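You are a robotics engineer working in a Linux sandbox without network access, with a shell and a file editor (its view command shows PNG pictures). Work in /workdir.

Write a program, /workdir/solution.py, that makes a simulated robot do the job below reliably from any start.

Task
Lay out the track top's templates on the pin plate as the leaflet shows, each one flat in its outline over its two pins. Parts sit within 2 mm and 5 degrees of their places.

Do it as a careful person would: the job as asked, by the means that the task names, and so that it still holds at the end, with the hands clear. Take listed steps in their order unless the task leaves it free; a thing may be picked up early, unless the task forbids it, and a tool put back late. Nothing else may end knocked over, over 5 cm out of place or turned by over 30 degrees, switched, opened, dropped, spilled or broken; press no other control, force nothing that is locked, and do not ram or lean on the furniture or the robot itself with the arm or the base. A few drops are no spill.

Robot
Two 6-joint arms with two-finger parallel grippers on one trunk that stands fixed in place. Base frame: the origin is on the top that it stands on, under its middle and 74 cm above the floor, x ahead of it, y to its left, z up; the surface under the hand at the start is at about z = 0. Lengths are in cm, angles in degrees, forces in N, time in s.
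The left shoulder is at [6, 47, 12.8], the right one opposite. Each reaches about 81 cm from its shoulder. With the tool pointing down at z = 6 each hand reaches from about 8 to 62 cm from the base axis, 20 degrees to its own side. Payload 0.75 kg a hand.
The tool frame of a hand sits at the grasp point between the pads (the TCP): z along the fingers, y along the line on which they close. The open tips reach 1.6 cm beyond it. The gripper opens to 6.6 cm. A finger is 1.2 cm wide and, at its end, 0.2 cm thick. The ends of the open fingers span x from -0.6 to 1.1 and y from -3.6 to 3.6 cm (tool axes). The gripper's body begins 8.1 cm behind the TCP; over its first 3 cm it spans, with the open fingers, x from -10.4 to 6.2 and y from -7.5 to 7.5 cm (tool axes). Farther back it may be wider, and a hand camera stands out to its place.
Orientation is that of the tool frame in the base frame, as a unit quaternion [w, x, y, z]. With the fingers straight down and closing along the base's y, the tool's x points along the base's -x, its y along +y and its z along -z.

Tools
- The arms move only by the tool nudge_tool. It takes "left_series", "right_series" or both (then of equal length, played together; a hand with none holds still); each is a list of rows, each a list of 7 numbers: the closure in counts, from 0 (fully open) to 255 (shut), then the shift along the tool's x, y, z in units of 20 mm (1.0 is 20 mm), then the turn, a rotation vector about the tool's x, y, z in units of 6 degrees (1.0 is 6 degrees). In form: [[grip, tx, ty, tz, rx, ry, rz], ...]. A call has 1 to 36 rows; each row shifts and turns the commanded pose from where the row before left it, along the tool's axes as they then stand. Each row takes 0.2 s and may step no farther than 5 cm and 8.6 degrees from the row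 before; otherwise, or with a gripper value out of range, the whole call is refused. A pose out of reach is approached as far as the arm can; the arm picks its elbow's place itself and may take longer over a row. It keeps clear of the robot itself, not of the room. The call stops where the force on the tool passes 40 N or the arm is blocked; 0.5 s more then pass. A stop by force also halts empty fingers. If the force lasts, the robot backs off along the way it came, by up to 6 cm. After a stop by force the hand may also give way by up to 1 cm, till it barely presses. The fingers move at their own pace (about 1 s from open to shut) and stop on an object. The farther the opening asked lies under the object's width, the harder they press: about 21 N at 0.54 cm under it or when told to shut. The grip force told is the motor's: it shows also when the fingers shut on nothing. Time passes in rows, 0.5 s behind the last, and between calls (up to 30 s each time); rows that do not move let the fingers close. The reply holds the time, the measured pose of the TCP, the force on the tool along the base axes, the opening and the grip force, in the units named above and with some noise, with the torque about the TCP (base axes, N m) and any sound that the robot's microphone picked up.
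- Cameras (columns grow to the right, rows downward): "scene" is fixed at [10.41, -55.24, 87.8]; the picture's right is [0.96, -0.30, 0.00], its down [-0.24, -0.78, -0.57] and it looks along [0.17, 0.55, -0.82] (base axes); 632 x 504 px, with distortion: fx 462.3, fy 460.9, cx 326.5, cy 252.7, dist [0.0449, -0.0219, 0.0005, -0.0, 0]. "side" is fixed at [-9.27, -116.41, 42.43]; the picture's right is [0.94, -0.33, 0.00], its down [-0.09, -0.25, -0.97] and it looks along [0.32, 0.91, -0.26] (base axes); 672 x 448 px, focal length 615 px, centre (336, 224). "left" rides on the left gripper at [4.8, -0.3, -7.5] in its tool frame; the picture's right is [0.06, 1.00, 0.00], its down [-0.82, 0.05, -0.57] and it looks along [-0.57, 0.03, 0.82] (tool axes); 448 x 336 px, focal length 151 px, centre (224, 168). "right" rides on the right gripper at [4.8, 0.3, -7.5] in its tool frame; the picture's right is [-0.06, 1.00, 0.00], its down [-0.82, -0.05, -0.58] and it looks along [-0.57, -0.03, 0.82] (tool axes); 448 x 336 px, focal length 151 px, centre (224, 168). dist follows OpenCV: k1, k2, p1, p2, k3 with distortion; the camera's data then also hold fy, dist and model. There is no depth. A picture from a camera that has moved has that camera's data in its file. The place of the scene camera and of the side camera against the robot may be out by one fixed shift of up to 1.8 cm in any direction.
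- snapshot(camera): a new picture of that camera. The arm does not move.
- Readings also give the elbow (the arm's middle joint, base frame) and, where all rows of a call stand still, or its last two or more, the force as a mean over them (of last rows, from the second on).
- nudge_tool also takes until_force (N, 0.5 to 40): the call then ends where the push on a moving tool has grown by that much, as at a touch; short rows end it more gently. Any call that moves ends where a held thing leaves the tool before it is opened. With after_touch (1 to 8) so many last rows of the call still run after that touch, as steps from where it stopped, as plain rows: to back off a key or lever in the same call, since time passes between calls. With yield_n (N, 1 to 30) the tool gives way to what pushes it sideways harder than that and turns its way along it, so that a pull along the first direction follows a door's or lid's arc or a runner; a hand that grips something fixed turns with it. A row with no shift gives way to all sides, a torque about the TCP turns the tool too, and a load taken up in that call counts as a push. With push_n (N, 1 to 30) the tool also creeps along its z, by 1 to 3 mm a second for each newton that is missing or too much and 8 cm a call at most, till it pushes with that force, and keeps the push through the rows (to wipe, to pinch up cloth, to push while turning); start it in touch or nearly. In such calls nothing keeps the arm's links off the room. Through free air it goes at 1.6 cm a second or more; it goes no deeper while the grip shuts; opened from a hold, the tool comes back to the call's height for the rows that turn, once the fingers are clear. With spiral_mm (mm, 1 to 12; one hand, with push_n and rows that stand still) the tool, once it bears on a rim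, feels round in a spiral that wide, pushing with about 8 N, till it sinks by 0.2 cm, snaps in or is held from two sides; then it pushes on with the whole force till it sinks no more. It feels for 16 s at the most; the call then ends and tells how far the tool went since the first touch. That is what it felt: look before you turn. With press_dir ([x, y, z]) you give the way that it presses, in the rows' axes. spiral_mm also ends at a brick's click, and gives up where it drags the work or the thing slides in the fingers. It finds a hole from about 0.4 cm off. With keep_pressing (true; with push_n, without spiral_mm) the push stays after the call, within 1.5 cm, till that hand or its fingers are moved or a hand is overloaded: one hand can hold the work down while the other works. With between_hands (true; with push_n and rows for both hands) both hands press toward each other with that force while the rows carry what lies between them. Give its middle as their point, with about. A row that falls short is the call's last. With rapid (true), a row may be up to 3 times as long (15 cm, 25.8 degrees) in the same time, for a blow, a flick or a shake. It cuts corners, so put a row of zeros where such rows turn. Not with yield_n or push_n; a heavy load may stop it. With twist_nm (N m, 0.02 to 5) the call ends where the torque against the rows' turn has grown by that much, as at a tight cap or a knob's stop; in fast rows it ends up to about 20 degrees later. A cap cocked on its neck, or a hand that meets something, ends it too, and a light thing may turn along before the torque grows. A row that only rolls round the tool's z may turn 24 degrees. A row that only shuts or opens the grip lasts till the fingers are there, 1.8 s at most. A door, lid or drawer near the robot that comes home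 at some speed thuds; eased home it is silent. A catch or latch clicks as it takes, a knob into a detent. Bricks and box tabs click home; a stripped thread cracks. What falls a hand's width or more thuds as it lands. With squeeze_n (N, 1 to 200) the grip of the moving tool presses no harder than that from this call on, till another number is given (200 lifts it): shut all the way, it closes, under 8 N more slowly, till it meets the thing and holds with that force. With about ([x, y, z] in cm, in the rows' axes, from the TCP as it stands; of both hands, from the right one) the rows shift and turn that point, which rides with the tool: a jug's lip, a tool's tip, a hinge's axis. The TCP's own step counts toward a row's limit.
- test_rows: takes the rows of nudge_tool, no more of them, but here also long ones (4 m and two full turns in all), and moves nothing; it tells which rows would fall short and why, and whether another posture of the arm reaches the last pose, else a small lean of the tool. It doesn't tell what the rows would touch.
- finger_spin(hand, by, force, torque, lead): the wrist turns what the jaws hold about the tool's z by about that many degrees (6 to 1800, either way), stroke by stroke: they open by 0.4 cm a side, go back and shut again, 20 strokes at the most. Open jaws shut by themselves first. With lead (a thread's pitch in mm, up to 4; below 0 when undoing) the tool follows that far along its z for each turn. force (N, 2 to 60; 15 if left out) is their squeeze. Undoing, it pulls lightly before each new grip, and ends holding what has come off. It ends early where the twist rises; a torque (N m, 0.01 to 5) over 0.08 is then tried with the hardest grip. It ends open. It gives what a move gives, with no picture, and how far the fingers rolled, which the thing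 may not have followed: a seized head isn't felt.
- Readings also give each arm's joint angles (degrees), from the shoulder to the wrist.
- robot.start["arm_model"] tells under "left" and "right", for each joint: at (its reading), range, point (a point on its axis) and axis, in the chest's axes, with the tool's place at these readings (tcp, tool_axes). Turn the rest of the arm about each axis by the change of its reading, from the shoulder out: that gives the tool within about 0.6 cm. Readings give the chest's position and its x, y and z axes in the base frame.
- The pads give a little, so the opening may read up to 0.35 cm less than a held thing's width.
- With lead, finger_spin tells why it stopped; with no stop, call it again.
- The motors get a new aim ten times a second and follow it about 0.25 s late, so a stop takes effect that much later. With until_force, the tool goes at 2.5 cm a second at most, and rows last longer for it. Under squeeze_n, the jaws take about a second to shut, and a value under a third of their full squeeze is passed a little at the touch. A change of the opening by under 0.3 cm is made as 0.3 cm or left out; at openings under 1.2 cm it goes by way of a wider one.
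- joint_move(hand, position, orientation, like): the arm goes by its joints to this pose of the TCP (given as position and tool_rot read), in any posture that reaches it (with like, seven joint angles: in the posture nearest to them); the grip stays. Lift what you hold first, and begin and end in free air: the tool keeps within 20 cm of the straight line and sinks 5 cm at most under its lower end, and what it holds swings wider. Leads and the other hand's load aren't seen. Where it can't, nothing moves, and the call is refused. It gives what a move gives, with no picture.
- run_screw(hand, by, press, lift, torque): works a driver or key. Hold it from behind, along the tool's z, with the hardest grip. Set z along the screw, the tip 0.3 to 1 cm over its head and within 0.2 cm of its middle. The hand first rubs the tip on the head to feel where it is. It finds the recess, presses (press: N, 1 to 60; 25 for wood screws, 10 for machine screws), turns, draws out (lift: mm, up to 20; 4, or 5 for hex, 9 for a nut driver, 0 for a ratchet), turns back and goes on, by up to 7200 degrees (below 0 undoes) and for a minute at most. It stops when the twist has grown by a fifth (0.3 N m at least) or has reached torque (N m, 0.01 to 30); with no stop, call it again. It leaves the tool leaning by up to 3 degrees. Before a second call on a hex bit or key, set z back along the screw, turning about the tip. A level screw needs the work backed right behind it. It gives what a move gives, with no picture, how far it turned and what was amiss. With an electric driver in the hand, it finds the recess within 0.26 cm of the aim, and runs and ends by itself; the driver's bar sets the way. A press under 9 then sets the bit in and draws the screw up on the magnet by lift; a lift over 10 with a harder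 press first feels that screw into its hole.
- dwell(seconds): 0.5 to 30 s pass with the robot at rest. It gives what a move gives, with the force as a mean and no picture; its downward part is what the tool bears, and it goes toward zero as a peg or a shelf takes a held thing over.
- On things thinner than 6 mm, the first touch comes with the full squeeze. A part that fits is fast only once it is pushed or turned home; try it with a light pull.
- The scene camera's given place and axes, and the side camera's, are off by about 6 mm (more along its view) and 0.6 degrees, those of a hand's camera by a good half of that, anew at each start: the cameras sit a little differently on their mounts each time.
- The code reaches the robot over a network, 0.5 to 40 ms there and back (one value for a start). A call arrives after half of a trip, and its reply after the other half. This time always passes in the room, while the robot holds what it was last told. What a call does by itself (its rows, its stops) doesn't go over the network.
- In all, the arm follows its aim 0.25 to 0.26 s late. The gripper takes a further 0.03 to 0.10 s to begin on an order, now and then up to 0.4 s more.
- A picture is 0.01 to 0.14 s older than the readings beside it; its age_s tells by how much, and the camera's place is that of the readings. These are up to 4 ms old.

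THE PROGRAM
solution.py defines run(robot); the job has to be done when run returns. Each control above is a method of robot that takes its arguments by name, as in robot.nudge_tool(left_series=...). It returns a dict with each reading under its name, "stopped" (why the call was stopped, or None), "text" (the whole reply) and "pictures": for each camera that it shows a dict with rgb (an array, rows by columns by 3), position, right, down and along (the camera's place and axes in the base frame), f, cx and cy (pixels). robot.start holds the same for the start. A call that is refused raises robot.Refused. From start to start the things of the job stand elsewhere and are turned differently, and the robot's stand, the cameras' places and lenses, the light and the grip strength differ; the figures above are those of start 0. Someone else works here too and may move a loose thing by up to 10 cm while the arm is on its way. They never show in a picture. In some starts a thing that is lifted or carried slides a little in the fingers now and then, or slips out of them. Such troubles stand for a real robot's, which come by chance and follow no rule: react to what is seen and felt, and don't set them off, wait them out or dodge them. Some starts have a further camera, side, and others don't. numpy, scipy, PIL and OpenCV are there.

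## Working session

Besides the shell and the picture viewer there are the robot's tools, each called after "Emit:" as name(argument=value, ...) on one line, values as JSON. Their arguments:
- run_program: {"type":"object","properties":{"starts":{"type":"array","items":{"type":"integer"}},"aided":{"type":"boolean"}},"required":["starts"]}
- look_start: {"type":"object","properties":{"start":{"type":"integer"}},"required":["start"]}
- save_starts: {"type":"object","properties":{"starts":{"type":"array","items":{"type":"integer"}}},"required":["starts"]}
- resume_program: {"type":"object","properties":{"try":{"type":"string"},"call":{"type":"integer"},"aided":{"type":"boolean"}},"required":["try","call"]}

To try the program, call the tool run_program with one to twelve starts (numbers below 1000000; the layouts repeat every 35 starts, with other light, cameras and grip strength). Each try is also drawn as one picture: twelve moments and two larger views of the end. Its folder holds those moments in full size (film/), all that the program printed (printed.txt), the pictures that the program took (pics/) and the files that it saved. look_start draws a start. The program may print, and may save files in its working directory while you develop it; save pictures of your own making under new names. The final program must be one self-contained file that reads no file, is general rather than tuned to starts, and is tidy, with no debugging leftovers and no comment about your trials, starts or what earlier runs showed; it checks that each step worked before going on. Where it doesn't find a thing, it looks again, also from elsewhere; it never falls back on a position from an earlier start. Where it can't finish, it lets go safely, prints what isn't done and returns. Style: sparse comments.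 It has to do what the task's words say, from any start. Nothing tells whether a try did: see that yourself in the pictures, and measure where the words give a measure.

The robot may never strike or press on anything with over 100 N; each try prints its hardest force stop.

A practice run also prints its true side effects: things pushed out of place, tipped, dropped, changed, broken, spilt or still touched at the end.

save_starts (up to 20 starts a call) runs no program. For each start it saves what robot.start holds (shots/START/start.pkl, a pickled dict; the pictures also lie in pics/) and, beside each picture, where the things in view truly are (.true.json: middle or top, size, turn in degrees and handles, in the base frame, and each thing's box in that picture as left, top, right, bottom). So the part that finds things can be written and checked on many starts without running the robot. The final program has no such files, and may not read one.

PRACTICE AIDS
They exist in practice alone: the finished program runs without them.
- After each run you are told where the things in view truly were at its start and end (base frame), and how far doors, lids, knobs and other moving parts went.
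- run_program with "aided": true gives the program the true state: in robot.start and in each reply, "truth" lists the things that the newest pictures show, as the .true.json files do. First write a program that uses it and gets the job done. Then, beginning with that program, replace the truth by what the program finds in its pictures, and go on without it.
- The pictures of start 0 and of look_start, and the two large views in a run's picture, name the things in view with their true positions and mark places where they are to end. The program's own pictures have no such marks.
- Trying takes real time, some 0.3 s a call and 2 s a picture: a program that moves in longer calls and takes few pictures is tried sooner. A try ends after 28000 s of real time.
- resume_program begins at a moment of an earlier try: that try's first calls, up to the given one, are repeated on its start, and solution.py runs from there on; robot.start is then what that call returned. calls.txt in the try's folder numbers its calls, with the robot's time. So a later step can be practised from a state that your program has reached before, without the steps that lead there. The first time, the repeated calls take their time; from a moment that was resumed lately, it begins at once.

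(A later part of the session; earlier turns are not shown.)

```bash
cd /workdir && cat src/b_vision.py
```

```text
# ---------------------------------------------------------------- vision

Fit = namedtuple("Fit", "pose info inliers share")
BLEED = .25
GAMMA = 1.5


def sample(image, pixels, method=cv2.INTER_LINEAR):
    pixels = np.asarray(pixels, np.float32)
    return cv2.remap(image, pixels[..., 0], pixels[..., 1], method, borderMode=cv2.BORDER_REPLICATE)


class View:
    """One picture of a hand camera, white-balanced and sorted into colours."""

    def __init__(self, picture):
        self.focal = picture["f"]
        self.centre = np.array([picture["cx"], picture["cy"]]) - .5
        u, _, v = np.linalg.svd(np.array([picture["right"], picture["down"], picture["along"]]).T)
        self.read = pose(u @ v, picture["position"])
        self.camera = None
        raw = picture["rgb"].astype(np.float32)
        self.size = np.array(raw.shape[1::-1])
        top = raw.max(2)
        grey = raw[(raw.min(2) > .67 * top) & (top > .45 * np.percentile(top, 90))]
        white = np.median(grey / grey.mean(1, keepdims=True), 0) * np.percentile(grey.mean(1), 60)
        self.rgb = (raw / white).astype(np.float32)
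        hue, saturation, value = cv2.split(cv2.cvtColor(cv2.GaussianBlur(self.rgb, (0, 0), .6), cv2.COLOR_RGB2HSV))
        hue = np.where(hue > 300, hue - 360, hue)
        vivid = saturation * value > .075
        self.masks = {name: ((hue > low) & (hue < high) & (saturation > least) & vivid).astype(np.uint8)
                      for name, (low, high, least) in COLOURS.items()}
        self.coloured = (vivid & (saturation > .26)).astype(np.uint8)
        dark = ((value < .42) & (self.coloured == 0)).astype(np.uint8)
        self.dark = cv2.morphologyEx(dark, cv2.MORPH_OPEN, np.ones((5, 5), np.uint8))
        light = np.log(self.rgb.mean(2) + .05)
        closed = cv2.morphologyEx(light, cv2.MORPH_CLOSE, np.ones((5, 5), np.uint8))
        pale = cv2.erode(((closed > -.55) & (self.coloured == 0)).astype(np.uint8), np.ones((3, 3), np.uint8))
        self.lines = (closed - light) * pale
        self.pale = pale

    def project(self, points):
        return points[..., :2] / np.maximum(points[..., 2:], .5) * self.focal + self.centre

    def inside(self, points, border=4):
        pixels = self.project(points)
        return (points[..., 2] > 2) & np.all((pixels > border) & (pixels < self.size - 1 - border), -1)

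    def on_plane(self, pixels, z):
        rays = np.c_[(pixels - self.centre) / self.focal, np.ones(len(pixels))] @ self.camera[:3, :3].T
        return self.camera[:3, 3] + rays * (z - self.camera[2, 3]) / np.minimum(rays[:, 2:], -.05)

    def without(self, slots, colour):
        """A copy that is blind where the templates of this colour lie in these slots."""
        covered = np.zeros_like(self.dark)
        for slot in slots:
            corners = apply(inv(self.camera) @ slot_pose(slot), at_height(KINDS[slot.kind].outline, THICK * .7))
            if KINDS[slot.kind].colour == colour and corners[:, 2].min() > 1:
                cv2.fillPoly(covered, [np.int32(self.project(corners))], 1)
        covered = cv2.dilate(covered, np.ones((5, 5), np.uint8))
        view = copy(self)
        view.dark, view.masks = self.dark | covered, {colour: self.masks[colour] & ~covered}
        return view

    def chroma(self, colour):
        """How much of one hue each pixel holds; blind to the shading of grey things."""
        low, high, _ = COLOURS[colour]
        axis = cv2.cvtColor(np.float32([[[(low + high) / 2 % 360, 1, 1]]]), cv2.COLOR_HSV2RGB)[0, 0]
        axis -= axis.mean()
        return self.rgb ** GAMMA @ (axis / norm(axis))

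    def across(self, image, m, points, directions, reach):
        """Profiles of an image across the projected edges."""
        seen = apply(m, points)
        pixels = self.project(seen)
        tangent = self.project(seen + .01 * directions @ m[:3, :3].T) - pixels
        tangent /= norm(tangent, axis=1)[:, None] + 1e-12
        normal = np.c_[-tangent[:, 1], tangent[:, 0]]
        offsets = np.arange(-reach, reach + .01, .5)
        grid = pixels[:, None] + normal[:, None] * offsets[None, :, None]
        profiles = sum(sample(image, grid + k * tangent[:, None]) for k in (-.7, 0, .7)) / 3
        return pixels, normal, offsets, profiles.astype(np.float32), self.inside(seen)


def nearest_peak(response, offsets, least):
    """For each row: whether it has a peak, and the place of the one nearest to its middle."""
    middle = response[:, 1:-1]
    peaks = (middle > response[:, :-2]) & (middle >= response[:, 2:]) & (middle > least)
    best = np.argmin(np.where(peaks, abs(offsets[1:-1]), 99), 1)
    rows = np.arange(len(response))
    a, b, c = (response[rows, best + k] for k in range(3))
    return peaks[rows, best], offsets[best + 1] + .25 * (a - c) / np.minimum(a - 2 * b + c, -1e-9)


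def line_marks(view, m, lines, reach):
    """Where the printed lines lie in the picture: points, pixels, normals, sigmas and the number sought."""
    points, directions = lines
    pixels, normal, offsets, profiles, ok = view.across(view.lines, m, points, directions, reach + 1)
    for side in (-2, 0, 2):
        ok &= sample(view.pale, (pixels + side * normal)[None], cv2.INTER_NEAREST)[0] > 0
    found, offset = nearest_peak(cv2.GaussianBlur(profiles, (5, 1), 1.0), offsets, .09)
    found &= ok
    return (points[found], (pixels + normal * offset[:, None])[found], normal[found],
            np.full(found.sum(), .25), ok.sum())


def leaflet_evidence(view):
    """For each drawing and each place of the leaflet: how much of the drawing's colour shows there."""
    window = np.array(list(product(np.linspace(-1, 1, 5), np.linspace(-1.2, 1.8, 7))))
    evidence = []
    for colour, y, z in DRAWINGS:
        y, z = np.broadcast_arrays(LEAFLET_PLACES[:, None] + y + window[:, 0], z + window[:, 1])
        seen = apply(inv(view.camera), np.stack([LEAFLET_X + LEAFLET_SLOPE * z, y, z], -1))
        hits = sample(view.masks[colour], view.project(seen), cv2.INTER_NEAREST) * view.inside(seen)
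        evidence.append(np.minimum(2 * hits.mean(1), 1))
    return np.array(evidence)


def template_edges(kind, eye, held):
    """Edges of a template's coloured face as seen from the eye; the colour lies on their left."""
    spec = KINDS[kind]
    p, d = along_edges(spec.outline, .22)
    points, directions = at_height(p, THICK), at_height(d, 0)
    to_eye = eye - points
    side = np.maximum(np.sum(to_eye * np.cross(directions, (0, 0, 1)), 1), 0) / norm(to_eye, axis=1)
    points[side > 0, 2] = THICK * .5
    parts = [(points, directions, .25 + 1.5 * side, np.zeros(len(p)))]
    angles = np.arange(8) * np.pi / 4
    ring = at_height(np.c_[np.cos(angles), np.sin(angles)], 0)
    for x in spec.holes:
        parts.append((ring * HOLE_RADIUS + (x, 0, THICK), np.cross(ring, (0, 0, 1)), np.full(8, .25), np.ones(8)))
    corners = handle_corners(kind)
    rays = corners - eye
    shadow = (eye + rays * (THICK - eye[2]) / np.minimum(rays[:, 2:], -.1))[:, :2].astype(np.float32)
    hull = cv2.convexHull(shadow, clockwise=True, returnPoints=False)[:, 0]
    p, d = along_edges(corners[hull], .25, .2)
    parts.append((p, d, np.full(len(p), .7), np.full(len(p), 2)))
    points, directions, sigma, group = (np.concatenate(column) for column in zip(*parts))
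    rays = points - eye
    flat = eye + rays * (THICK - eye[2]) / np.minimum(rays[:, 2:], -.1)
    behind_handle = np.array([cv2.pointPolygonTest(shadow[hull], (x, y), True) > -.15 for x, y, _ in flat])
    outline = np.float32(spec.outline)
    on_face = np.array([cv2.pointPolygonTest(outline, (x, y), True) > .3 for x, y, _ in flat])
    keep = np.where(group == 2, on_face & (not held), ~behind_handle)
    return points[keep], directions[keep], sigma[keep], group[keep]


def template_marks(view, m, kind, reach, held=False):
    """Where a template's edges lie in the picture, in the form of line_marks."""
    colour = KINDS[kind].colour
    points, directions, sigma, group = template_edges(kind, inv(m)[:3, 3], held)
    pixels, normal, offsets, profiles, ok = view.across(view.chroma(colour), m, points, directions, reach + 1.5)

    def probe(mask, offset):
        return sample(mask, (pixels + normal * np.reshape(offset, (-1, 1)))[None], cv2.INTER_NEAREST)[0] > 0

    fall = -np.gradient(cv2.GaussianBlur(profiles, (7, 1), 1.2), axis=1)
    found, offset = nearest_peak(fall[:, 1:-1], offsets[1:-1], np.maximum(.012, .4 * fall.max(1, keepdims=True)))
    rim = group == 0
    ok &= (group == 2) | ~probe(view.dark, -2.5)
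    ok &= ~(rim & probe(view.dark, 3))
    found &= ok & probe(view.masks[colour], offset - 2)
    found &= ~(rim & (probe(view.dark, offset + 3) | probe(view.masks[colour], offset + 3)))
    beside_other = rim & probe(view.coloured, 3) & ~probe(view.masks[colour], 3)
    sigma = np.where(beside_other, 2 * sigma, sigma)
    return (points[found], (pixels + normal * offset[:, None])[found], normal[found], sigma[found],
            np.sum(found | (ok & ~beside_other)))


def fit_pose(view, marks, start, pivot, prior, reaches):
    """Refines a thing's pose in the camera. The prior and the result's info are about the pivot's axes.

    Blur shifts all edges of a thing alike, outward or inward; that shift is fitted too.
    """
    m, back, bleed = start, inv(pivot), 0.0
    prior = block_diag(prior, BLEED ** -2)
    for reach in reaches:
        points, pixels, normals, sigma, sought = marks(m, reach)
        if len(points) < 6:
            return Fit(m, np.zeros((6, 6)), 0, 0.0)
        for _ in range(3):
            seen = apply(m, points)
            error = np.sum((pixels - view.project(seen)) * normals, 1) - bleed
            slope = np.c_[normals, -np.sum(normals * seen[:, :2], 1) / seen[:, 2]] * view.focal / seen[:, 2:]
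            slope = slope @ pivot[:3, :3]
            jacobian = np.c_[np.cross(apply(back, seen), slope), slope, np.ones(len(seen))]
            weight = sigma ** -2.0 / (1 + (error / np.maximum(.25 * reach, 1.3 * sigma)) ** 2)
            info = jacobian.T @ (jacobian * weight[:, None])
            drift = np.r_[to_vector(back @ m @ inv(start) @ pivot), bleed]
            step = np.linalg.solve(info + prior, jacobian.T @ (weight * error) - prior @ drift)
            m, bleed = pivot @ from_vector(step[:6]) @ back @ m, bleed + step[6]
    inliers = int(np.sum(abs(error) < .3 + 1.3 * sigma))
    return Fit(m, info[:6, :6], inliers, inliers / max(sought, 1))


def fit_plate(view, camera, lines, prior, reaches):
    """The fit's pose is the camera's, in the plate's frame."""
    fit = fit_pose(view, lambda m, reach: line_marks(view, m, lines, reach), inv(camera), np.eye(4), prior, reaches)
    return fit._replace(pose=inv(fit.pose))


def search_plate(view, camera, travel):
    """Finds the plate from a camera pose that is out by several degrees and by up to travel."""
    lines, scale = printed_lines(SLOTS), 3.0
    half = PLATE_HALF + travel
    grid = np.stack(np.meshgrid(*(np.arange(-h, h, 1 / scale) for h in half), [PLATE_Z], indexing="ij"), -1)[:, :, 0]
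    model = np.zeros(np.int32(2 * PLATE_HALF * scale), np.float32)
    np.add.at(model, tuple(np.int32(np.round((lines[0][:, :2] + PLATE_HALF) * scale)).T), 1)
    model = cv2.GaussianBlur(model, (0, 0), 1) - cv2.GaussianBlur(model, (0, 0), 3)
    ink = cv2.GaussianBlur(np.minimum(view.lines, .25) * (view.lines > .07), (0, 0), 1.3)
    ink[[0, -1]] = ink[:, [0, -1]] = 0
    guesses = []
    for angles in product((-6, -3, 0, 3, 6), (-6, -3, 0, 3, 6), np.arange(-9, 10, 2.25)):
        guess = pose(rot(np.radians(angles)) @ camera[:3, :3], camera[:3, 3])
        scores = cv2.matchTemplate(sample(ink, view.project(apply(inv(guess), grid))), model, cv2.TM_CCORR)
        offset = np.array(np.unravel_index(scores.argmax(), scores.shape)) / scale - travel
        guesses.append((scores.max(), shift(*-offset) @ guess))
    guesses.sort(key=lambda g: -g[0])
    fits = [fit_plate(view, g, lines, spread(3, 1), (5, 4, 3, 3, 2, 1.5, 1.5)) for _, g in guesses[:6]]
    return max(fits, key=lambda f: f.inliers)


def fit_template(view, kind, start, prior, reaches, held=False):
    """The fit's pose is the template's, in the camera's frame."""
    return fit_pose(view, lambda m, reach: template_marks(view, m, kind, reach, held), start,
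                    start @ shift(z=THICK), prior, reaches)


def rating(view, kind, fit):
    """How well a fit explains the picture: the share of edges found times the overlap with its colour."""
    outline = view.project(apply(fit.pose, at_height(KINDS[kind].outline, THICK * .6)))
    low = np.clip(outline.min(0) - 12, 0, view.size - 2).astype(int)
    high = np.clip(outline.max(0) + 12, low + 1, view.size).astype(int)
    window = np.s_[low[1]:high[1], low[0]:high[0]]
    drawn = np.zeros((high - low)[::-1], np.uint8)
    cv2.fillPoly(drawn, [np.int32((outline - low) * 8)], 1, shift=3)
    handle = cv2.convexHull(np.int32((view.project(apply(fit.pose, handle_corners(kind))) - low) * 8))
    cv2.fillPoly(drawn, [handle], 0, shift=3)
    mask = view.masks[KINDS[kind].colour][window] & cv2.dilate(drawn, np.ones((9, 9), np.uint8))
    drawn &= 1 - view.dark[window]
    return fit.share * np.sum(drawn & mask) / max(np.sum(drawn | mask), 1)


def fit_held(view, kind, start, settled):
    """Rating and fit of a template in the fingers. A settled one keeps its pose unless it has clearly slid."""
    fit = fit_template(view, kind, start, spread(.1, .01), (3, 2, 1.5), True)
    best, margin = (rating(view, kind, fit), fit), .08 if settled else -.04
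    prior = spread((.7, .8 if settled else 2.2, .8), (.2, .12, .3))
    for along, down in product((0, -.5, .5), (0, -.45, -.9)):
        fit = fit_template(view, kind, start @ shift(along, 0, down), prior, (5, 4, 3, 2, 1.5, 1.5), True)
        score = rating(view, kind, fit)
        best, margin = (score, fit) if score > best[0] + margin else best, .08
        if best[0] > .65:
            break
    return best


def on_plate(point, margin=0.0):
    return bool(np.all(abs(point[:2]) < PLATE_HALF + margin))


def ground_level(point):
    """Height of what a template lies on at this place."""
    if on_plate(point):
        return PLATE_Z
    return BOARD_Z if np.all((point[:2] > BOARD_LOW - 1) & (point[:2] < BOARD_HIGH + 1)) else 0.0


def blobs(mask):
    """Pixels of each patch that is large enough to be part of a template."""
    joined = cv2.morphologyEx(mask, cv2.MORPH_CLOSE, np.ones((3, 3), np.uint8))
    count, labels, stats, _ = cv2.connectedComponentsWithStats(joined)
    return [np.argwhere(labels == i)[:, ::-1].astype(float) for i in range(1, count) if stats[i, 4] >= 25]


def recognise(view, kinds, pixels):
    """Score, kind and fit of the template that explains a patch best; the kinds share one colour."""
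    colour = KINDS[min(kinds)].colour
    middle = view.on_plane(pixels.mean(0)[None], BOARD_Z)[0]
    z = ground_level(middle)
    points = view.on_plane(pixels, z + THICK)[:, :2]
    middle = (points.min(0) + points.max(0)) / 2
    scale, half = 4.0, 8.5
    steps = np.arange(-half, half, 1 / scale)
    grid = np.stack(np.meshgrid(steps + middle[0], steps + middle[1], [z + THICK], indexing="ij"), -1)[:, :, 0]
    mask = view.masks[colour].astype(np.float32)
    evidence = np.where(view.dark > 0, 0, 2 * mask - 1).astype(np.float32)
    evidence[[0, -1]] = evidence[:, [0, -1]] = 0
    evidence = np.pad(sample(evidence, view.project(apply(inv(view.camera), grid))), 8, constant_values=-.5)
    results = []
    for kind in sorted(kinds):
        guesses = []
        for yaw in range(0, 360, 10):
            outline = apply(turn("z", yaw), at_height(KINDS[kind].outline, 0))[:, 1::-1]
            stamp = np.zeros((53, 53), np.uint8)
            cv2.fillPoly(stamp, [np.int32((outline * scale + 26) * 16)], 255, cv2.LINE_AA, 4)
            scores = cv2.matchTemplate(evidence, np.float32(stamp), cv2.TM_CCORR)
            place = middle + (np.array(np.unravel_index(scores.argmax(), scores.shape)) + 18) / scale - half
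            guesses.append((scores.max(), yaw, place))
        peaks = [g for i, g in enumerate(guesses) if g[0] >= max(guesses[i - 1][0], guesses[(i + 1) % 36][0])]
        for _, yaw, place in sorted(peaks, key=lambda g: -g[0])[:4]:
            start = inv(view.camera) @ shift(*place, z) @ turn("z", yaw)
            fit = fit_template(view, kind, start, spread((5, 5, 10), (1, 1, .2)), (4, 4, 3, 3, 2, 2))
            results.append((rating(view, kind, fit), kind, fit))
    return max(results, key=lambda r: r[0])
```

```bash
cd /workdir && cat src/c_kin.py src/d_motion.py
```

```text
# ---------------------------------------------------------------- kinematics

JOINTS = (0, 1, 3, 4, 5, 6)
DOWN = pose(np.diag([-1.0, 1, -1]))


class Chain:
    """An arm's kinematics as its readings tell them; the wrist's three axes meet in a point."""

    def __init__(self, model, chest):
        self.axes, self.points, m = [], [], np.eye(4)
        for i in JOINTS:
            axis, point = np.array(model["axis"][i]), np.array(model["point"][i]) + chest
            self.axes.append(np.round(m[:3, :3] @ axis))
            self.points.append(apply(m, point))
            r = rot(-axis / norm(axis) * np.radians(model["at"][i]))
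            m = m @ pose(r, point - r @ point)
        self.home = m @ pose(np.array(model["tool_axes"]).T, np.array(model["tcp"]) + chest)
        self.home[:3, :3] = np.round(self.home[:3, :3])
        self.limits = np.array(model["range"])[list(JOINTS)]
        upper = self.points[2] - self.points[1]
        self.upper, self.crank = norm(upper), np.arctan2(upper[0], upper[2])
        self.fore, self.hand = norm(self.points[4] - self.points[2]), norm(self.home[:3, 3] - self.points[4])

    def forward(self, angles):
        m = np.eye(4)
        for axis, point, angle in zip(self.axes, self.points, np.radians(angles)):
            r = rot(axis * angle)
            m = m @ pose(r, point - r @ point)
        return m @ self.home

    def wrist(self, m):
        return m[:3, 3] - self.hand * m[:3, 2] - self.points[1]

    def inverse(self, m):
        w = self.wrist(m)
        a, b = self.upper, self.fore
        c, azimuth = np.clip(norm(w), 2, a + b - 1e-6), np.arctan2(w[1], w[0])
        shoulder = np.arctan2(norm(w[:2]), w[2]) - np.arccos((a * a + c * c - b * b) / (2 * a * c)) - self.crank
        elbow = np.pi - np.arccos((a * a + b * b - c * c) / (2 * a * b)) + self.crank
        r = (rot((0, 0, azimuth)) @ rot((0, shoulder + elbow, 0))).T @ m[:3, :3] @ self.home[:3, :3].T
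        roll, pitch, spin = np.arctan2(r[1, 2], r[0, 2]), np.arccos(np.clip(r[2, 2], -1, 1)), np.arctan2(r[2, 1], -r[2, 0])
        return np.degrees([azimuth * self.axes[0][2], shoulder, elbow, roll * self.axes[3][2], pitch,
                           spin * self.axes[5][2]])


class Calibration:
    """Maps readings to the plate's frame: six joint offsets, the camera's mount and the arm's foot."""

    SIGMA = np.r_[20, .4, .4, 2.5, 2.5, 3, np.radians([.4] * 3), [.25] * 3, 40, 40, .06]

    def __init__(self, chain, foot):
        self.chain, self.sightings = chain, []
        self.values = np.r_[np.zeros(12), foot]
        self.prior = self.values.copy()

    def correction(self, angles, values):
        return shift(*values[12:]) @ self.chain.forward(angles + values[:6]) @ inv(self.chain.forward(angles))

    def tool(self, read):
        return self.correction(self.chain.inverse(read), self.values) @ read

    def camera(self, read, angles, values=None):
        values = self.values if values is None else values
        return self.correction(angles, values) @ read @ from_vector(values[6:12])

    def angles(self, tool):
        """Joint readings at which the tool truly has this pose."""
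        angles = self.chain.inverse(shift(*-self.values[12:]) @ tool) - self.values[:6]
        angles[5] = (angles[5] + 180) % 360 - 180
        return angles

    def learn(self, read, angles, fit):
        covariance = inv(fit.info + spread(10, 10)) + inv(spread(.06, .025))
        self.sightings.append((read, angles, inv(fit.pose), np.linalg.cholesky(inv(covariance)).T))

        def residuals(values):
            errors = [root @ to_vector(seen @ self.camera(r, q, values)) for r, q, seen, root in self.sightings]
            return np.concatenate(errors + [(values - self.prior) / self.SIGMA])

        self.values = least_squares(residuals, self.values, x_scale=self.SIGMA, max_nfev=8).x


# ---------------------------------------------------------------- motion

Load = namedtuple("Load", "kind pose")
OPENING = 6.6
BODY = np.array(list(product((-10.4, -2, 6.2), (-7.5, 0, 7.5), (-8.1, -12))))


class Setback(Exception):
    """A step did not work; it may be tried again."""


def hand_at(x, y, z, yaw=0.0, pitch=0.0, roll=0.0):
    return shift(x, y, z) @ turn("z", yaw) @ DOWN @ turn("y", pitch) @ turn("x", roll)


def hinge(value, start, scale):
    return np.sum((np.maximum(np.asarray(value) - start, 0) / scale) ** 2)


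class Arm:
    """One arm. Its poses are the tool's true ones in the plate's frame; it makes up for its joints' friction."""

    def __init__(self, robot, side):
        self.robot, self.side, self.sign = robot, side, 1 if side == "left" else -1
        self.chain = Chain(robot.start["arm_model"][side], np.array(robot.start["chest position"]))
        self.calibration = Calibration(self.chain, (-30, 0, 0))
        self.grip, self.load, self.parked = 0, None, False
        self.leaflet = LEAFLET_PLACES
        self.take(robot.start)
        self.lose_track()

    def take(self, reply):
        w, *xyz = reply[f"{self.side}_tool_rot"]
        self.reading = pose(Rotation.from_quat([*xyz, w]).as_matrix(), reply[f"{self.side}_position"])
        self.angles = self.chain.inverse(self.reading)
        self.width = reply[f"{self.side}_gripper_width"]

    def lose_track(self):
        """After a stop the commanded pose is only known roughly."""
        self.command, self.asked, self.sense, self.adrift = self.reading, self.angles, np.zeros(6), True
        self.goal, self.trim = self.tool, np.zeros(6)

    def anchor(self):
        """Makes the commanded pose known again; needs free air."""
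        x, y, z, w = Rotation.from_matrix(self.command[:3, :3]).as_quat()
        like = np.insert(self.chain.inverse(self.command), 2, 0)
        self.adrift = False
        self.order(self.robot.joint_move, hand=self.side, position=self.command[:3, 3].tolist(),
                   orientation=[w, x, y, z], like=like.tolist())

    def order(self, control, **arguments):
        try:
            reply = control(**arguments)
        except self.robot.Refused as refusal:
            self.lose_track()
            raise Setback(f"the {self.side} arm refused a move: {refusal}") from refusal
        self.take(reply)
        if reply["stopped"]:
            self.lose_track()
            raise Setback(f"the {self.side} arm was stopped: {reply['stopped']}")

    @property
    def tool(self):
        return self.calibration.tool(self.reading)

    @property
    def foot(self):
        return (self.chain.points[0] + self.calibration.values[12:])[:2]

    def holding(self, m):
        """The tool's pose that puts the held template at m."""
        return m @ inv(self.load.pose)

    def look(self):
        view = View(self.robot.snapshot(camera=self.side)["pictures"][self.side])
        view.camera = self.calibration.camera(view.read, self.angles)
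        return view

    def learn(self, view, fit):
        self.calibration.learn(view.read, self.angles, fit)
        self.goal = self.calibration.tool(self.chain.forward(self.asked))

    def strain(self, tool):
        """Nought for an easy pose; over ten where the arm can't go or would touch something."""
        angles = self.calibration.angles(tool)
        low, high = self.chain.limits.T
        margins = np.minimum(angles - low, high - angles)
        bend = angles[2] - np.degrees(self.chain.crank)
        x, y, z = apply(tool, BODY).T
        beside = np.maximum(y - self.leaflet[-1], self.leaflet[0] - y) - LEAFLET_HALF
        leaflet = np.minimum(x - LEAFLET_X - LEAFLET_SLOPE * z, np.minimum(-beside, LEAFLET_TOP - z))
        mast = np.hypot(x - self.calibration.values[12], y - self.calibration.values[13]).min()
        return (hinge(-margins, -14, 3) + hinge(-bend, -45, 18) + hinge(-bend, -24, 2) + hinge(bend, 128, 6)
                + hinge(leaflet.max(), -2, .8) + hinge(-z.min(), -6, .5) + hinge(-mast, -8, 1.2))

    def path(self, start, goal):
        """Poses on an arc about the arm's foot; the hand turns the way that its wrist allows."""
        a, b = (complex(*(m[:2, 3] - self.foot)) for m in (start, goal))
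        swing = np.angle(b / a)
        spin = np.radians(self.calibration.angles(goal)[5] - self.calibration.angles(start)[5])
        change = goal[:3, :3] @ start[:3, :3].T
        twist = np.arctan2(change[1, 0] - change[0, 1], change[0, 0] + change[1, 1])
        twist += 2 * np.pi * round((swing - self.chain.axes[5][2] * spin - twist) / (2 * np.pi))
        lean = rotvec(rot((0, 0, -twist)) @ change)
        length = norm([abs(b) - abs(a), swing * max(abs(a), abs(b)), goal[2, 3] - start[2, 3]])
        count = int(max(length / 2.4, np.degrees(np.hypot(twist, norm(lean))) / 7)) + 1
        poses = []
        for t in np.arange(1, count + 1) / count:
            p = (abs(a) + t * (abs(b) - abs(a))) * np.exp(1j * (np.angle(a) + t * swing))
            poses.append(pose(rot((0, 0, t * twist)) @ rot(t * lean) @ start[:3, :3],
                              (*(self.foot + (p.real, p.imag)), start[2, 3] + t * (goal[2, 3] - start[2, 3]))))
        return poses

    def drawn_in(self, tool, radius):
        out = tool[:2, 3] - self.foot
        return shift(*out * (min(1, radius / norm(out)) - 1)) @ tool

    def route(self, start, goal):
        """The direct path, or one nearer to the arm's foot where that is easier."""
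        ends = max(self.strain(start), self.strain(goal))
        options = []
        for radius in (None, 46, 38, 30):
            stops = [start, goal] if radius is None else [start, *(self.drawn_in(m, radius) for m in (start, goal)), goal]
            poses = [m for a, b in zip(stops, stops[1:]) for m in self.path(a, b)]
            options.append((max(self.strain(m) for m in poses), poses))
            if options[-1][0] < ends + 2:
                break
        return min(options, key=lambda option: option[0])[1]

    def lag(self):
        """How far each joint's aim must lead, given the way that it last went."""
        radius = norm(self.command[:2, 3] - self.chain.points[0][:2])
        rising = 2.0 + .04 * (radius - 40)
        forward, backward = np.array([.15, 0, .2, .15, .2, .15]), -np.array([.2, rising, .8, .15, .2, .2])
        return (forward + backward + self.sense * (forward - backward)) / 2

    def follow(self, poses):
        rows = []
        for m in poses:
            angles = self.calibration.angles(m)
            self.sense = np.clip(self.sense + (angles - self.asked) / (.12, .5, .5, .4, .4, .3), -1, 1)
            self.asked = angles
            target = self.chain.forward(angles + self.lag())
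            step = to_vector(inv(self.command) @ target)
            for left in range(int(max(norm(step[3:]) / 4.8, np.degrees(norm(step[:3])) / 8.4)) + 1, 0, -1):
                step = to_vector(inv(self.command) @ target) / left
                rows.append([self.grip, *(step[3:] / 2).tolist(), *(np.degrees(step[:3]) / 6).tolist()])
                self.command = self.command @ from_vector(step)
        self.play(rows)

    def play(self, rows):
        for first in range(0, len(rows), 36):
            self.order(self.robot.nudge_tool, **{f"{self.side}_series": rows[first:first + 36]})

    def set_opening(self, width, wait=False):
        self.grip = int(round(255 * (1 - width / OPENING)))
        if wait:
            self.play([[self.grip, 0, 0, 0, 0, 0, 0]])

    def trimmed(self, tool):
        return pose(rot(self.trim[:3]) @ tool[:3, :3], tool[:3, 3] + self.trim[3:])

    def travel(self, goal):
        """A long move; both its ends must be clear of everything."""
        if self.adrift:
            self.anchor()
        start = self.trimmed(self.goal)
        self.goal, self.trim, self.parked = goal, np.zeros(6), False
        self.follow(self.route(start, goal))

    def approach(self, goal, actual=None, gain=.75):
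        """A short move that also takes back what the last one missed."""
        start, actual = self.trimmed(self.goal), self.tool if actual is None else actual
        miss = np.r_[rotvec(self.goal @ inv(actual)), self.goal[:3, 3] - actual[:3, 3]]
        limit = np.r_[np.radians([2.5] * 3), 1, 1, 1.6]
        self.goal, self.trim = goal, np.clip(self.trim + gain * miss, -limit, limit)
        self.follow(self.path(start, self.trimmed(goal)))

    def rise(self, height):
        """Goes straight up from where the tool is."""
        tool = self.tool
        self.goal, self.trim = tool, np.zeros(6)
        if tool[2, 3] < height:
            self.approach(shift(z=height - tool[2, 3]) @ tool, gain=0)

    def park(self):
        if not self.parked:
            self.travel(hand_at(self.foot[0] + 24, self.foot[1] - 3 * self.sign, 20))
            self.parked = True
```

```bash
cd /workdir && cat src/e_job.py
```

```text
# ---------------------------------------------------------------- the job

Sighting = namedtuple("Sighting", "kind pose weight")
Plan = namedtuple("Plan", "cost arm grasp target slot")
HOVER, CARRY_Z, SAFE_Z = 5.0, 5.8, 8.5
RELAY_COST, INFEASIBLE = 1.6, 12.0
MOST_SETBACKS = 14


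def grasps(kind, seating):
    """Tool poses in a template's frame that pinch its handle, each with its cost.

    For seating, only those that leave the template in the camera's view.
    """
    leans = (0, -10, 10, -20, 20) if seating else (0, -10, 10, -20, 20, -30, 30)
    for yaw, pitch in product((0, 180) if seating else (0, 180, 90, 270), leans):
        height = THICK + .38 + .6 * (abs(np.sin(np.radians(pitch))) + np.cos(np.radians(pitch)))
        grasp = hand_at(np.mean(KINDS[kind].handle), 0, height, yaw, pitch) @ shift(z=-1)
        yield grasp, (pitch / (27 if pitch > 0 else 20)) ** 2 + (.6 if yaw % 180 else 0.0)


def grasp_width(kind, grasp):
    return HANDLE_WIDTH if abs(grasp[1, 1]) > .7 else np.ptp(KINDS[kind].handle)


def targets(slot):
    return [slot_pose(slot) @ turn("z", yaw) for yaw in ((0, 180) if slot.kind == "hem band" else (0,))]


def hole_miss(kind, m, target):
    """How far the worse hole lies beside its place."""
    holes = [(x, 0, 0) for x in KINDS[kind].holes]
    return norm((apply(m, holes) - apply(target, holes))[:, :2], axis=1).max()


def hole_height(kind, m, target):
    return apply(inv(target) @ m, [(x, 0, 0) for x in KINDS[kind].holes])[:, 2].max()


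def extent(kind):
    return norm(KINDS[kind].outline, axis=1).max()


def colour_of(thing):
    return KINDS[thing.kind].colour


def distance(a, b):
    return norm(a[:2, 3] - b[:2, 3])


def alike(a, b, length, degrees):
    change = to_vector(inv(a) @ b)
    return norm(change[3:]) < length and norm(change[:3]) < np.radians(degrees)


def cheapest(plans):
    return min(plans, key=lambda plan: plan.cost)


class Job:
    def __init__(self, robot):
        self.arms = [Arm(robot, "left"), Arm(robot, "right")]
        self.arm = self.arms[1]
        self.loose, self.laid, self.tried = [], [], []

    def open_slots(self, colour=None):
        return [s for s in SLOTS if s not in self.laid and colour in (None, colour_of(s))]

    def use(self, arm):
        """Only one arm is out at a time."""
        for other in self.arms:
            if other is not arm:
                self.arm = other
                other.park()
        self.arm = arm
        arm.set_opening(OPENING)

    # ------------------------------------------------------------ seeing

    def calibrate(self, arm):
        """Looks at the plate from several postures until the arm's model foretells what the camera sees."""
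        s, lines, learnt = arm.sign, printed_lines(SLOTS), 0
        views = [(-3, 6 * s, 19, 0, 12), (1, 8 * s, 12), (-5, -3 * s, 11, -90 * s), (1, 4 * s, 12, 180),
                 (-7, 14 * s, 13, -130 * s, -18), (0, -4 * s, 11, 40 * s, 0, 0), (-6, 2 * s, 12, -60 * s, 24),
                 (-9, 6 * s, 16), (3, 12 * s, 16, -45 * s), (-2, 0, 15, 0, 10)]
        self.use(arm)
        for spot in views * 2:
            arm.travel(hand_at(*spot))
            view = arm.look()
            fit = fit_plate(view, view.camera, lines, spread(1, .5), (4, 3, 2, 1.5, 1.5)) if learnt > 2 else None
            if fit is None or fit.share < .7:
                fit = search_plate(view, view.camera, 5 if learnt else 13)
            if fit.inliers > 150 and fit.share > .6:
                surprise = norm((fit.pose - view.camera)[:3, 3])
                arm.learn(view, fit)
                learnt += 1
                if learnt >= 7 and surprise < .2:
                    return
        if learnt < 5:
            raise Setback(f"the {arm.side} camera does not find the pin plate")

    def sight(self, view, colour):
        """The loose templates of a colour in this view; they are remembered."""
        view, found = view.without(self.laid, colour), []
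        for pixels in blobs(view.masks[colour]):
            ground = view.on_plane(pixels, BOARD_Z)
            middle = np.median(ground, 0)
            area = cv2.contourArea(cv2.convexHull(np.float32(ground[:, :2])))
            near = norm(middle[:2] - view.camera[:2, 3]) < 2.2 * view.camera[2, 3] + 5
            if 1.5 < area < 160 and near and middle[0] < LEAFLET_X + 7:
                score, kind, fit = recognise(view, {s.kind for s in self.open_slots(colour)}, pixels)
                if score > .42 and fit.inliers >= 15:
                    found.append(Sighting(kind, view.camera @ fit.pose, score * fit.inliers))
        found.sort(key=lambda s: -s.weight)
        found = [s for i, s in enumerate(found) if all(distance(s.pose, t.pose) > 3 for t in found[:i])]
        for sighting in found:
            if all(s.weight < sighting.weight for s in self.loose if self.same(s, sighting)):
                self.forget(sighting)
                self.loose.append(sighting)
        return found

    @staticmethod
    def same(a, b):
        return colour_of(a) == colour_of(b) and distance(a.pose, b.pose) < 3.2

    def forget(self, sighting):
        self.loose = [s for s in self.loose if not self.same(s, sighting)]

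    def scan(self, arm, spot):
        self.use(arm)
        arm.travel(spot)
        view = arm.look()
        for colour in {colour_of(s) for s in self.open_slots()}:
            self.sight(view, colour)
        return view

    def survey(self):
        """Calibrates both arms, and finds the templates and how far the leaflet reaches to either side."""
        views = []
        for arm in self.arms[::-1]:
            self.calibrate(arm)
            views += [self.scan(arm, hand_at(x, y * arm.sign, 19, 0, 12)) for x, y in ((2, 5), (8, 27), (-13, 27))]
        scores = np.max([leaflet_evidence(view) for view in views], 0).sum(0)
        if scores.max() > 3.5:
            for arm in self.arms:
                arm.leaflet = LEAFLET_PLACES[scores > scores.max() - .6]

    def candidates(self, colour):
        """Known loose templates of a colour, any on the plate first. From afar, mirror twins may be mixed up."""
        kinds = [s.kind for s in self.open_slots(colour)]
        known = sorted((s for s in self.loose if colour_of(s) == colour),
                       key=lambda s: (not on_plate(s.pose[:3, 3], 2), -s.weight))
        return [s if s.kind in kinds else s._replace(kind=kinds[0]) for s in known]

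    def find(self, colour):
        """A loose template of this colour; while any is missing, looks around, beginning where the hand is."""
        near = self.arm.tool[:2, 3]
        places = [near, *product((-16, -3, 10), (-52, -36, -20, -3, 3, 20, 36, 52))]
        spots = []
        for (x, y), yaw in product(places, (0, 180)):
            spot = hand_at(x, y, 15, yaw, 10)
            arm = min(self.arms, key=lambda a: a.strain(spot) + (a is not self.arm))
            if arm.strain(spot) < 4:
                spots.append((norm(spot[:2, 3] - near) + yaw / 15, arm, spot))
        for _, arm, spot in sorted(spots, key=lambda s: s[0]):
            if len(self.candidates(colour)) >= len(self.open_slots(colour)):
                break
            self.scan(arm, spot)
        if not self.candidates(colour):
            raise Setback(f"no {colour} template is found")
        return self.candidates(colour)[0]

    def locate(self, view):
        """Corrects a view's camera pose by the outlines that are still uncovered."""
        fit = fit_plate(view, view.camera, printed_lines(self.open_slots()), spread(.12, .04), (2.5, 2, 1.5))
        if fit.inliers >= 25 and fit.share > .5:
            view.camera = fit.pose
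        return view

    def is_laid(self, view, slot):
        """Whether the slot's template lies flat over its pins, the right way round."""
        kind, view = slot.kind, view.without([s for s in self.laid if s != slot], colour_of(slot))
        fits = [fit_template(view, kind, inv(view.camera) @ slot_pose(slot) @ turn("z", yaw), spread((3, 3, 4), .3),
                             (4, 3, 2, 2)) for yaw in (0, 180)]
        fit = max(fits, key=lambda f: rating(view, kind, f))
        m = view.camera @ fit.pose
        return (fit.inliers >= 25 and fit.share > .6 and hole_height(kind, m, slot_pose(slot)) < .3
                and min(hole_miss(kind, m, target) for target in targets(slot)) < .18)

    def confirm(self, slot):
        """Checks a slot from where the hand is and, if in doubt, from above it."""
        for yaw in (None, 0, 180):
            if yaw is not None:
                spot = hand_at(slot.x, slot.y, SAFE_Z + 1, yaw, 10)
                self.use(min(self.arms, key=lambda a: a.strain(spot) + (a is not self.arm)))
                self.arm.travel(spot)
            if self.is_laid(self.locate(self.arm.look()), slot):
                return True
        return False

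    # ------------------------------------------------------------ planning

    def choose_slot(self, sighting):
        """Of two like templates, the one further left takes the place further left."""
        slots = sorted((s for s in self.open_slots() if s.kind == sighting.kind), key=lambda s: s.y)
        twins = [s for s in self.candidates(colour_of(sighting)) if not self.same(s, sighting)]
        return slots[-1] if sighting.pose[1, 3] > (twins[0].pose[1, 3] if twins else 0) else slots[0]

    def picks(self, kind, source, seating):
        """The easiest ways to take a template; one that has failed here before counts as harder."""
        plans = []
        for arm, (grasp, cost) in product(self.arms, grasps(kind, seating)):
            tool = source @ grasp
            cost += arm.strain(tool) + (tilt(tool) / 45) ** 2 + 2 * sum(alike(tool, m, 1.5, 25) for m in self.tried)
            plans.append(Plan(cost, arm, grasp, None, None))
        return sorted(plans, key=lambda plan: plan.cost)[:20]

    @staticmethod
    def best_move(picks, goals):
        return cheapest(p._replace(cost=p.cost + p.arm.strain(goal @ p.grasp), target=goal)
                        for p, goal in product(picks, goals))

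    def rests(self, sighting):
        """Free level places for a template: before the board, where both hands reach, and beside the plate."""
        others = [s for s in self.loose if not self.same(s, sighting)]
        for yaw in range(0, 360, 45):
            depth = apply(turn("z", yaw), at_height(KINDS[sighting.kind].outline, 0))[:, 0].max()
            places = [(BOARD_LOW[0] - 1 - depth, y, 0) for y in (0, 5, -5, 10, -10)]
            for place in places + list(product((-3, 6), (-31, -23, 23, 31), [BOARD_Z])):
                rest = shift(*place) @ turn("z", yaw)
                if all(distance(rest, s.pose) > extent(s.kind) + extent(sighting.kind) + .5 for s in others):
                    yield rest

    def plan(self, sighting):
        """The move straight to the slot or, where that is awkward, to a rest for a new grip."""
        kind, slot = sighting.kind, self.choose_slot(sighting)
        best = self.best_move(self.picks(kind, sighting.pose, True), targets(slot))._replace(slot=slot)
        if best.cost > RELAY_COST:
            picks = self.picks(kind, sighting.pose, False)
            for rest in self.rests(sighting):
                first = self.best_move(picks, [rest])
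                cost = first.cost + RELAY_COST + distance(rest, sighting.pose) / 200
                if cost < best.cost:
                    cost += self.best_move(self.picks(kind, rest, True), targets(slot)).cost
                    best = cheapest([best, first._replace(cost=cost)])
        return best

    # ------------------------------------------------------------ handling

    def close_in(self, sighting):
        """Brings a hand over the template until the view from there agrees with the plan."""
        for _ in range(5):
            plan = self.plan(sighting)
            self.forget(sighting)
            if plan.cost > INFEASIBLE:
                raise Setback(f"the {sighting.kind} is out of reach")
            self.use(plan.arm)
            self.arm.travel(sighting.pose @ shift(z=HOVER) @ plan.grasp)
            seen = self.sight(self.arm.look(), colour_of(sighting))
            if not seen:
                raise Setback(f"the {sighting.kind} is not where it was")
            fresh = min(seen, key=lambda s: distance(s.pose, sighting.pose))
            if fresh.kind == "hem band" and fresh.pose[:2, 0] @ sighting.pose[:2, 0] < 0:
                fresh = fresh._replace(pose=fresh.pose @ turn("z", 180))
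            if fresh.kind == sighting.kind and alike(fresh.pose, sighting.pose, 1.5, 12):
                return fresh, plan
            sighting = fresh
        raise Setback(f"the {sighting.kind} is not seen clearly")

    def pick(self, sighting, grasp):
        """Pinches the handle and lifts the template."""
        arm, kind, m = self.arm, sighting.kind, sighting.pose
        width = grasp_width(kind, grasp)
        arm.set_opening(width + 2.2)
        arm.approach(m @ shift(z=2.2) @ grasp)
        view = arm.look().without(self.laid, colour_of(sighting))
        fit = fit_template(view, kind, inv(view.camera) @ m, spread(1.5, .15), (4, 3, 2, 2))
        self.tried.append(m @ grasp)
        if fit.share < .5:
            raise Setback(f"the {kind} has moved")
        m = view.camera @ fit.pose
        arm.set_opening(width + 1.4)
        for height in (1.0, .35, 0):
            arm.approach(m @ shift(z=height) @ grasp)
        for _ in range(4):
            if np.all(abs((inv(m @ grasp) @ arm.tool)[:3, 3]) < (.2, .15, .18)):
                break
            arm.approach(m @ grasp)
        arm.set_opening(0, wait=True)
        if not width - .4 < arm.width < width + .3:
            raise Setback(f"the fingers missed the {kind}")
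        self.forget(sighting)
        arm.load = Load(kind, inv(arm.tool) @ m)
        arm.approach(shift(z=1.5) @ arm.tool, gain=0)
        arm.approach(arm.holding(shift(*m[:2, 3], max(CARRY_Z, m[2, 3] + 2.5)) @ turn("z", heading(m))), gain=0)
        self.check_hold()
        self.tried.clear()

    def check_hold(self):
        if self.arm.width < .5:
            raise Setback(f"the {self.arm.load.kind} has slipped out")

    def measure(self, settled=True):
        """Finds how the template sits in the fingers; returns its pose."""
        arm = self.arm
        self.check_hold()
        kind, view = arm.load.kind, arm.look()
        score, fit = fit_held(view.without(self.laid, colour_of(arm.load)), kind,
                              inv(view.camera) @ arm.tool @ arm.load.pose, settled)
        if score < .35 or fit.inliers < 12:
            raise Setback(f"the {kind} is not seen in the fingers")
        arm.load = Load(kind, inv(arm.tool) @ view.camera @ fit.pose)
        return self.locate(view).camera @ fit.pose

    def carry(self, target):
        self.arm.travel(self.arm.holding(shift(z=CARRY_Z - target[2, 3]) @ target))
        self.check_hold()

    def seat(self, target):
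        """Lowers the holes onto the pins, steering by the camera, and presses the template home."""
        arm, kind = self.arm, self.arm.load.kind

        def lower(m, height, gain=.65):
            arm.approach(arm.holding(shift(z=height) @ target), arm.holding(m), gain)

        for _ in range(4):
            m = self.measure(settled=False)
            for step, height in enumerate([1.4, .75] + [.3] * 10):
                lower(m, PIN_HEIGHT + height)
                m = self.measure()
                if step > 1 and hole_miss(kind, m, target) < .1 and hole_height(kind, m, target) < PIN_HEIGHT + .55:
                    break
            # Close to the plate its shadow blurs the template's edges, so the joints tell the height.
            correction = m @ inv(arm.tool @ arm.load.pose)
            for height, gain in ((.4, .5), (-.1, 0), (-.5, 0), (-.9, 0)):
                lower(m, height, gain)
                m = correction @ arm.tool @ arm.load.pose
                if hole_height(kind, m, target) < .17:
                    return
            arm.rise(arm.tool[2, 3] + 2.5)
        raise Setback(f"the {kind} does not go onto its pins")

    def set_down(self, rest):
        arm, kind = self.arm, self.arm.load.kind
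        self.carry(rest)
        for height, gain in ((2.2, .75), (1.1, .75), (.3, .5), (-.3, 0)):
            arm.approach(arm.holding(shift(z=height) @ rest), gain=gain)
        self.let_go()
        self.loose.append(Sighting(kind, rest, np.inf))

    def let_go(self):
        arm = self.arm
        arm.set_opening(min(OPENING, max(arm.width, HANDLE_WIDTH) + 1.1), wait=True)
        arm.load = None
        arm.rise(arm.tool[2, 3] + 2.2)
        arm.set_opening(OPENING)
        arm.rise(SAFE_Z)

    def move_one(self, sighting):
        for slot in self.open_slots(colour_of(sighting)):
            if distance(slot_pose(slot), sighting.pose) < .7 and self.confirm(slot):
                self.forget(sighting)
                self.laid.append(slot)
                return
        sighting, plan = self.close_in(sighting)
        self.pick(sighting, plan.grasp)
        if plan.slot is None:
            self.set_down(plan.target)
            return
        self.measure(settled=False)
        self.carry(plan.target)
        self.seat(plan.target)
        self.let_go()
        if not self.confirm(plan.slot):
            raise Setback(f"the {plan.slot.name} does not lie flat in its outline")
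        self.laid.append(plan.slot)

    def empty_hand(self):
        """What the hand still holds after a setback is set down on the nearest free place."""
        arm = self.arm
        if arm.load and arm.width > .5:
            m = arm.tool @ arm.load.pose
            arm.rise(arm.tool[2, 3] + CARRY_Z + .5 - m[2, 3])
            self.set_down(min(self.rests(Sighting(arm.load.kind, m, 0)),
                              key=lambda rest: arm.strain(arm.holding(rest)) + distance(rest, m) / 10))
        else:
            self.let_go()

    def recover(self):
        """Frees the hand; returns whether that worked."""
        for _ in range(3):
            try:
                self.empty_hand()
                return True
            except Setback as setback:
                print(setback)
        return False

    def inspect(self):
        """Looks at all templates once more; one that no longer lies right counts as loose again."""
        for slot in sorted(self.laid, key=lambda s: s.y * -self.arm.sign):
            if not self.confirm(slot):
                self.laid.remove(slot)
                raise Setback(f"the {slot.name} no longer lies in its outline")

    def work(self):
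        self.survey()
        for _ in range(MOST_SETBACKS):
            try:
                for _ in range(3 * len(SLOTS)):
                    if self.open_slots():
                        self.move_one(self.find(colour_of(self.open_slots()[0])))
                self.inspect()
                return
            except Setback as setback:
                print(setback)
                if not self.recover():
                    return

    def withdraw(self):
        for self.arm in (self.arm, *self.arms):
            try:
                if not self.arm.parked:
                    self.let_go()
                    self.arm.park()
            except Setback as setback:
                print(setback)


def run(robot):
    job = Job(robot)
    try:
        job.work()
    except Setback as setback:
        print(setback)
    job.withdraw()
    missing = [slot.name for slot in job.open_slots()]
    print("Not laid: " + ", ".join(missing) if missing else "All templates lie in their outlines.")
```

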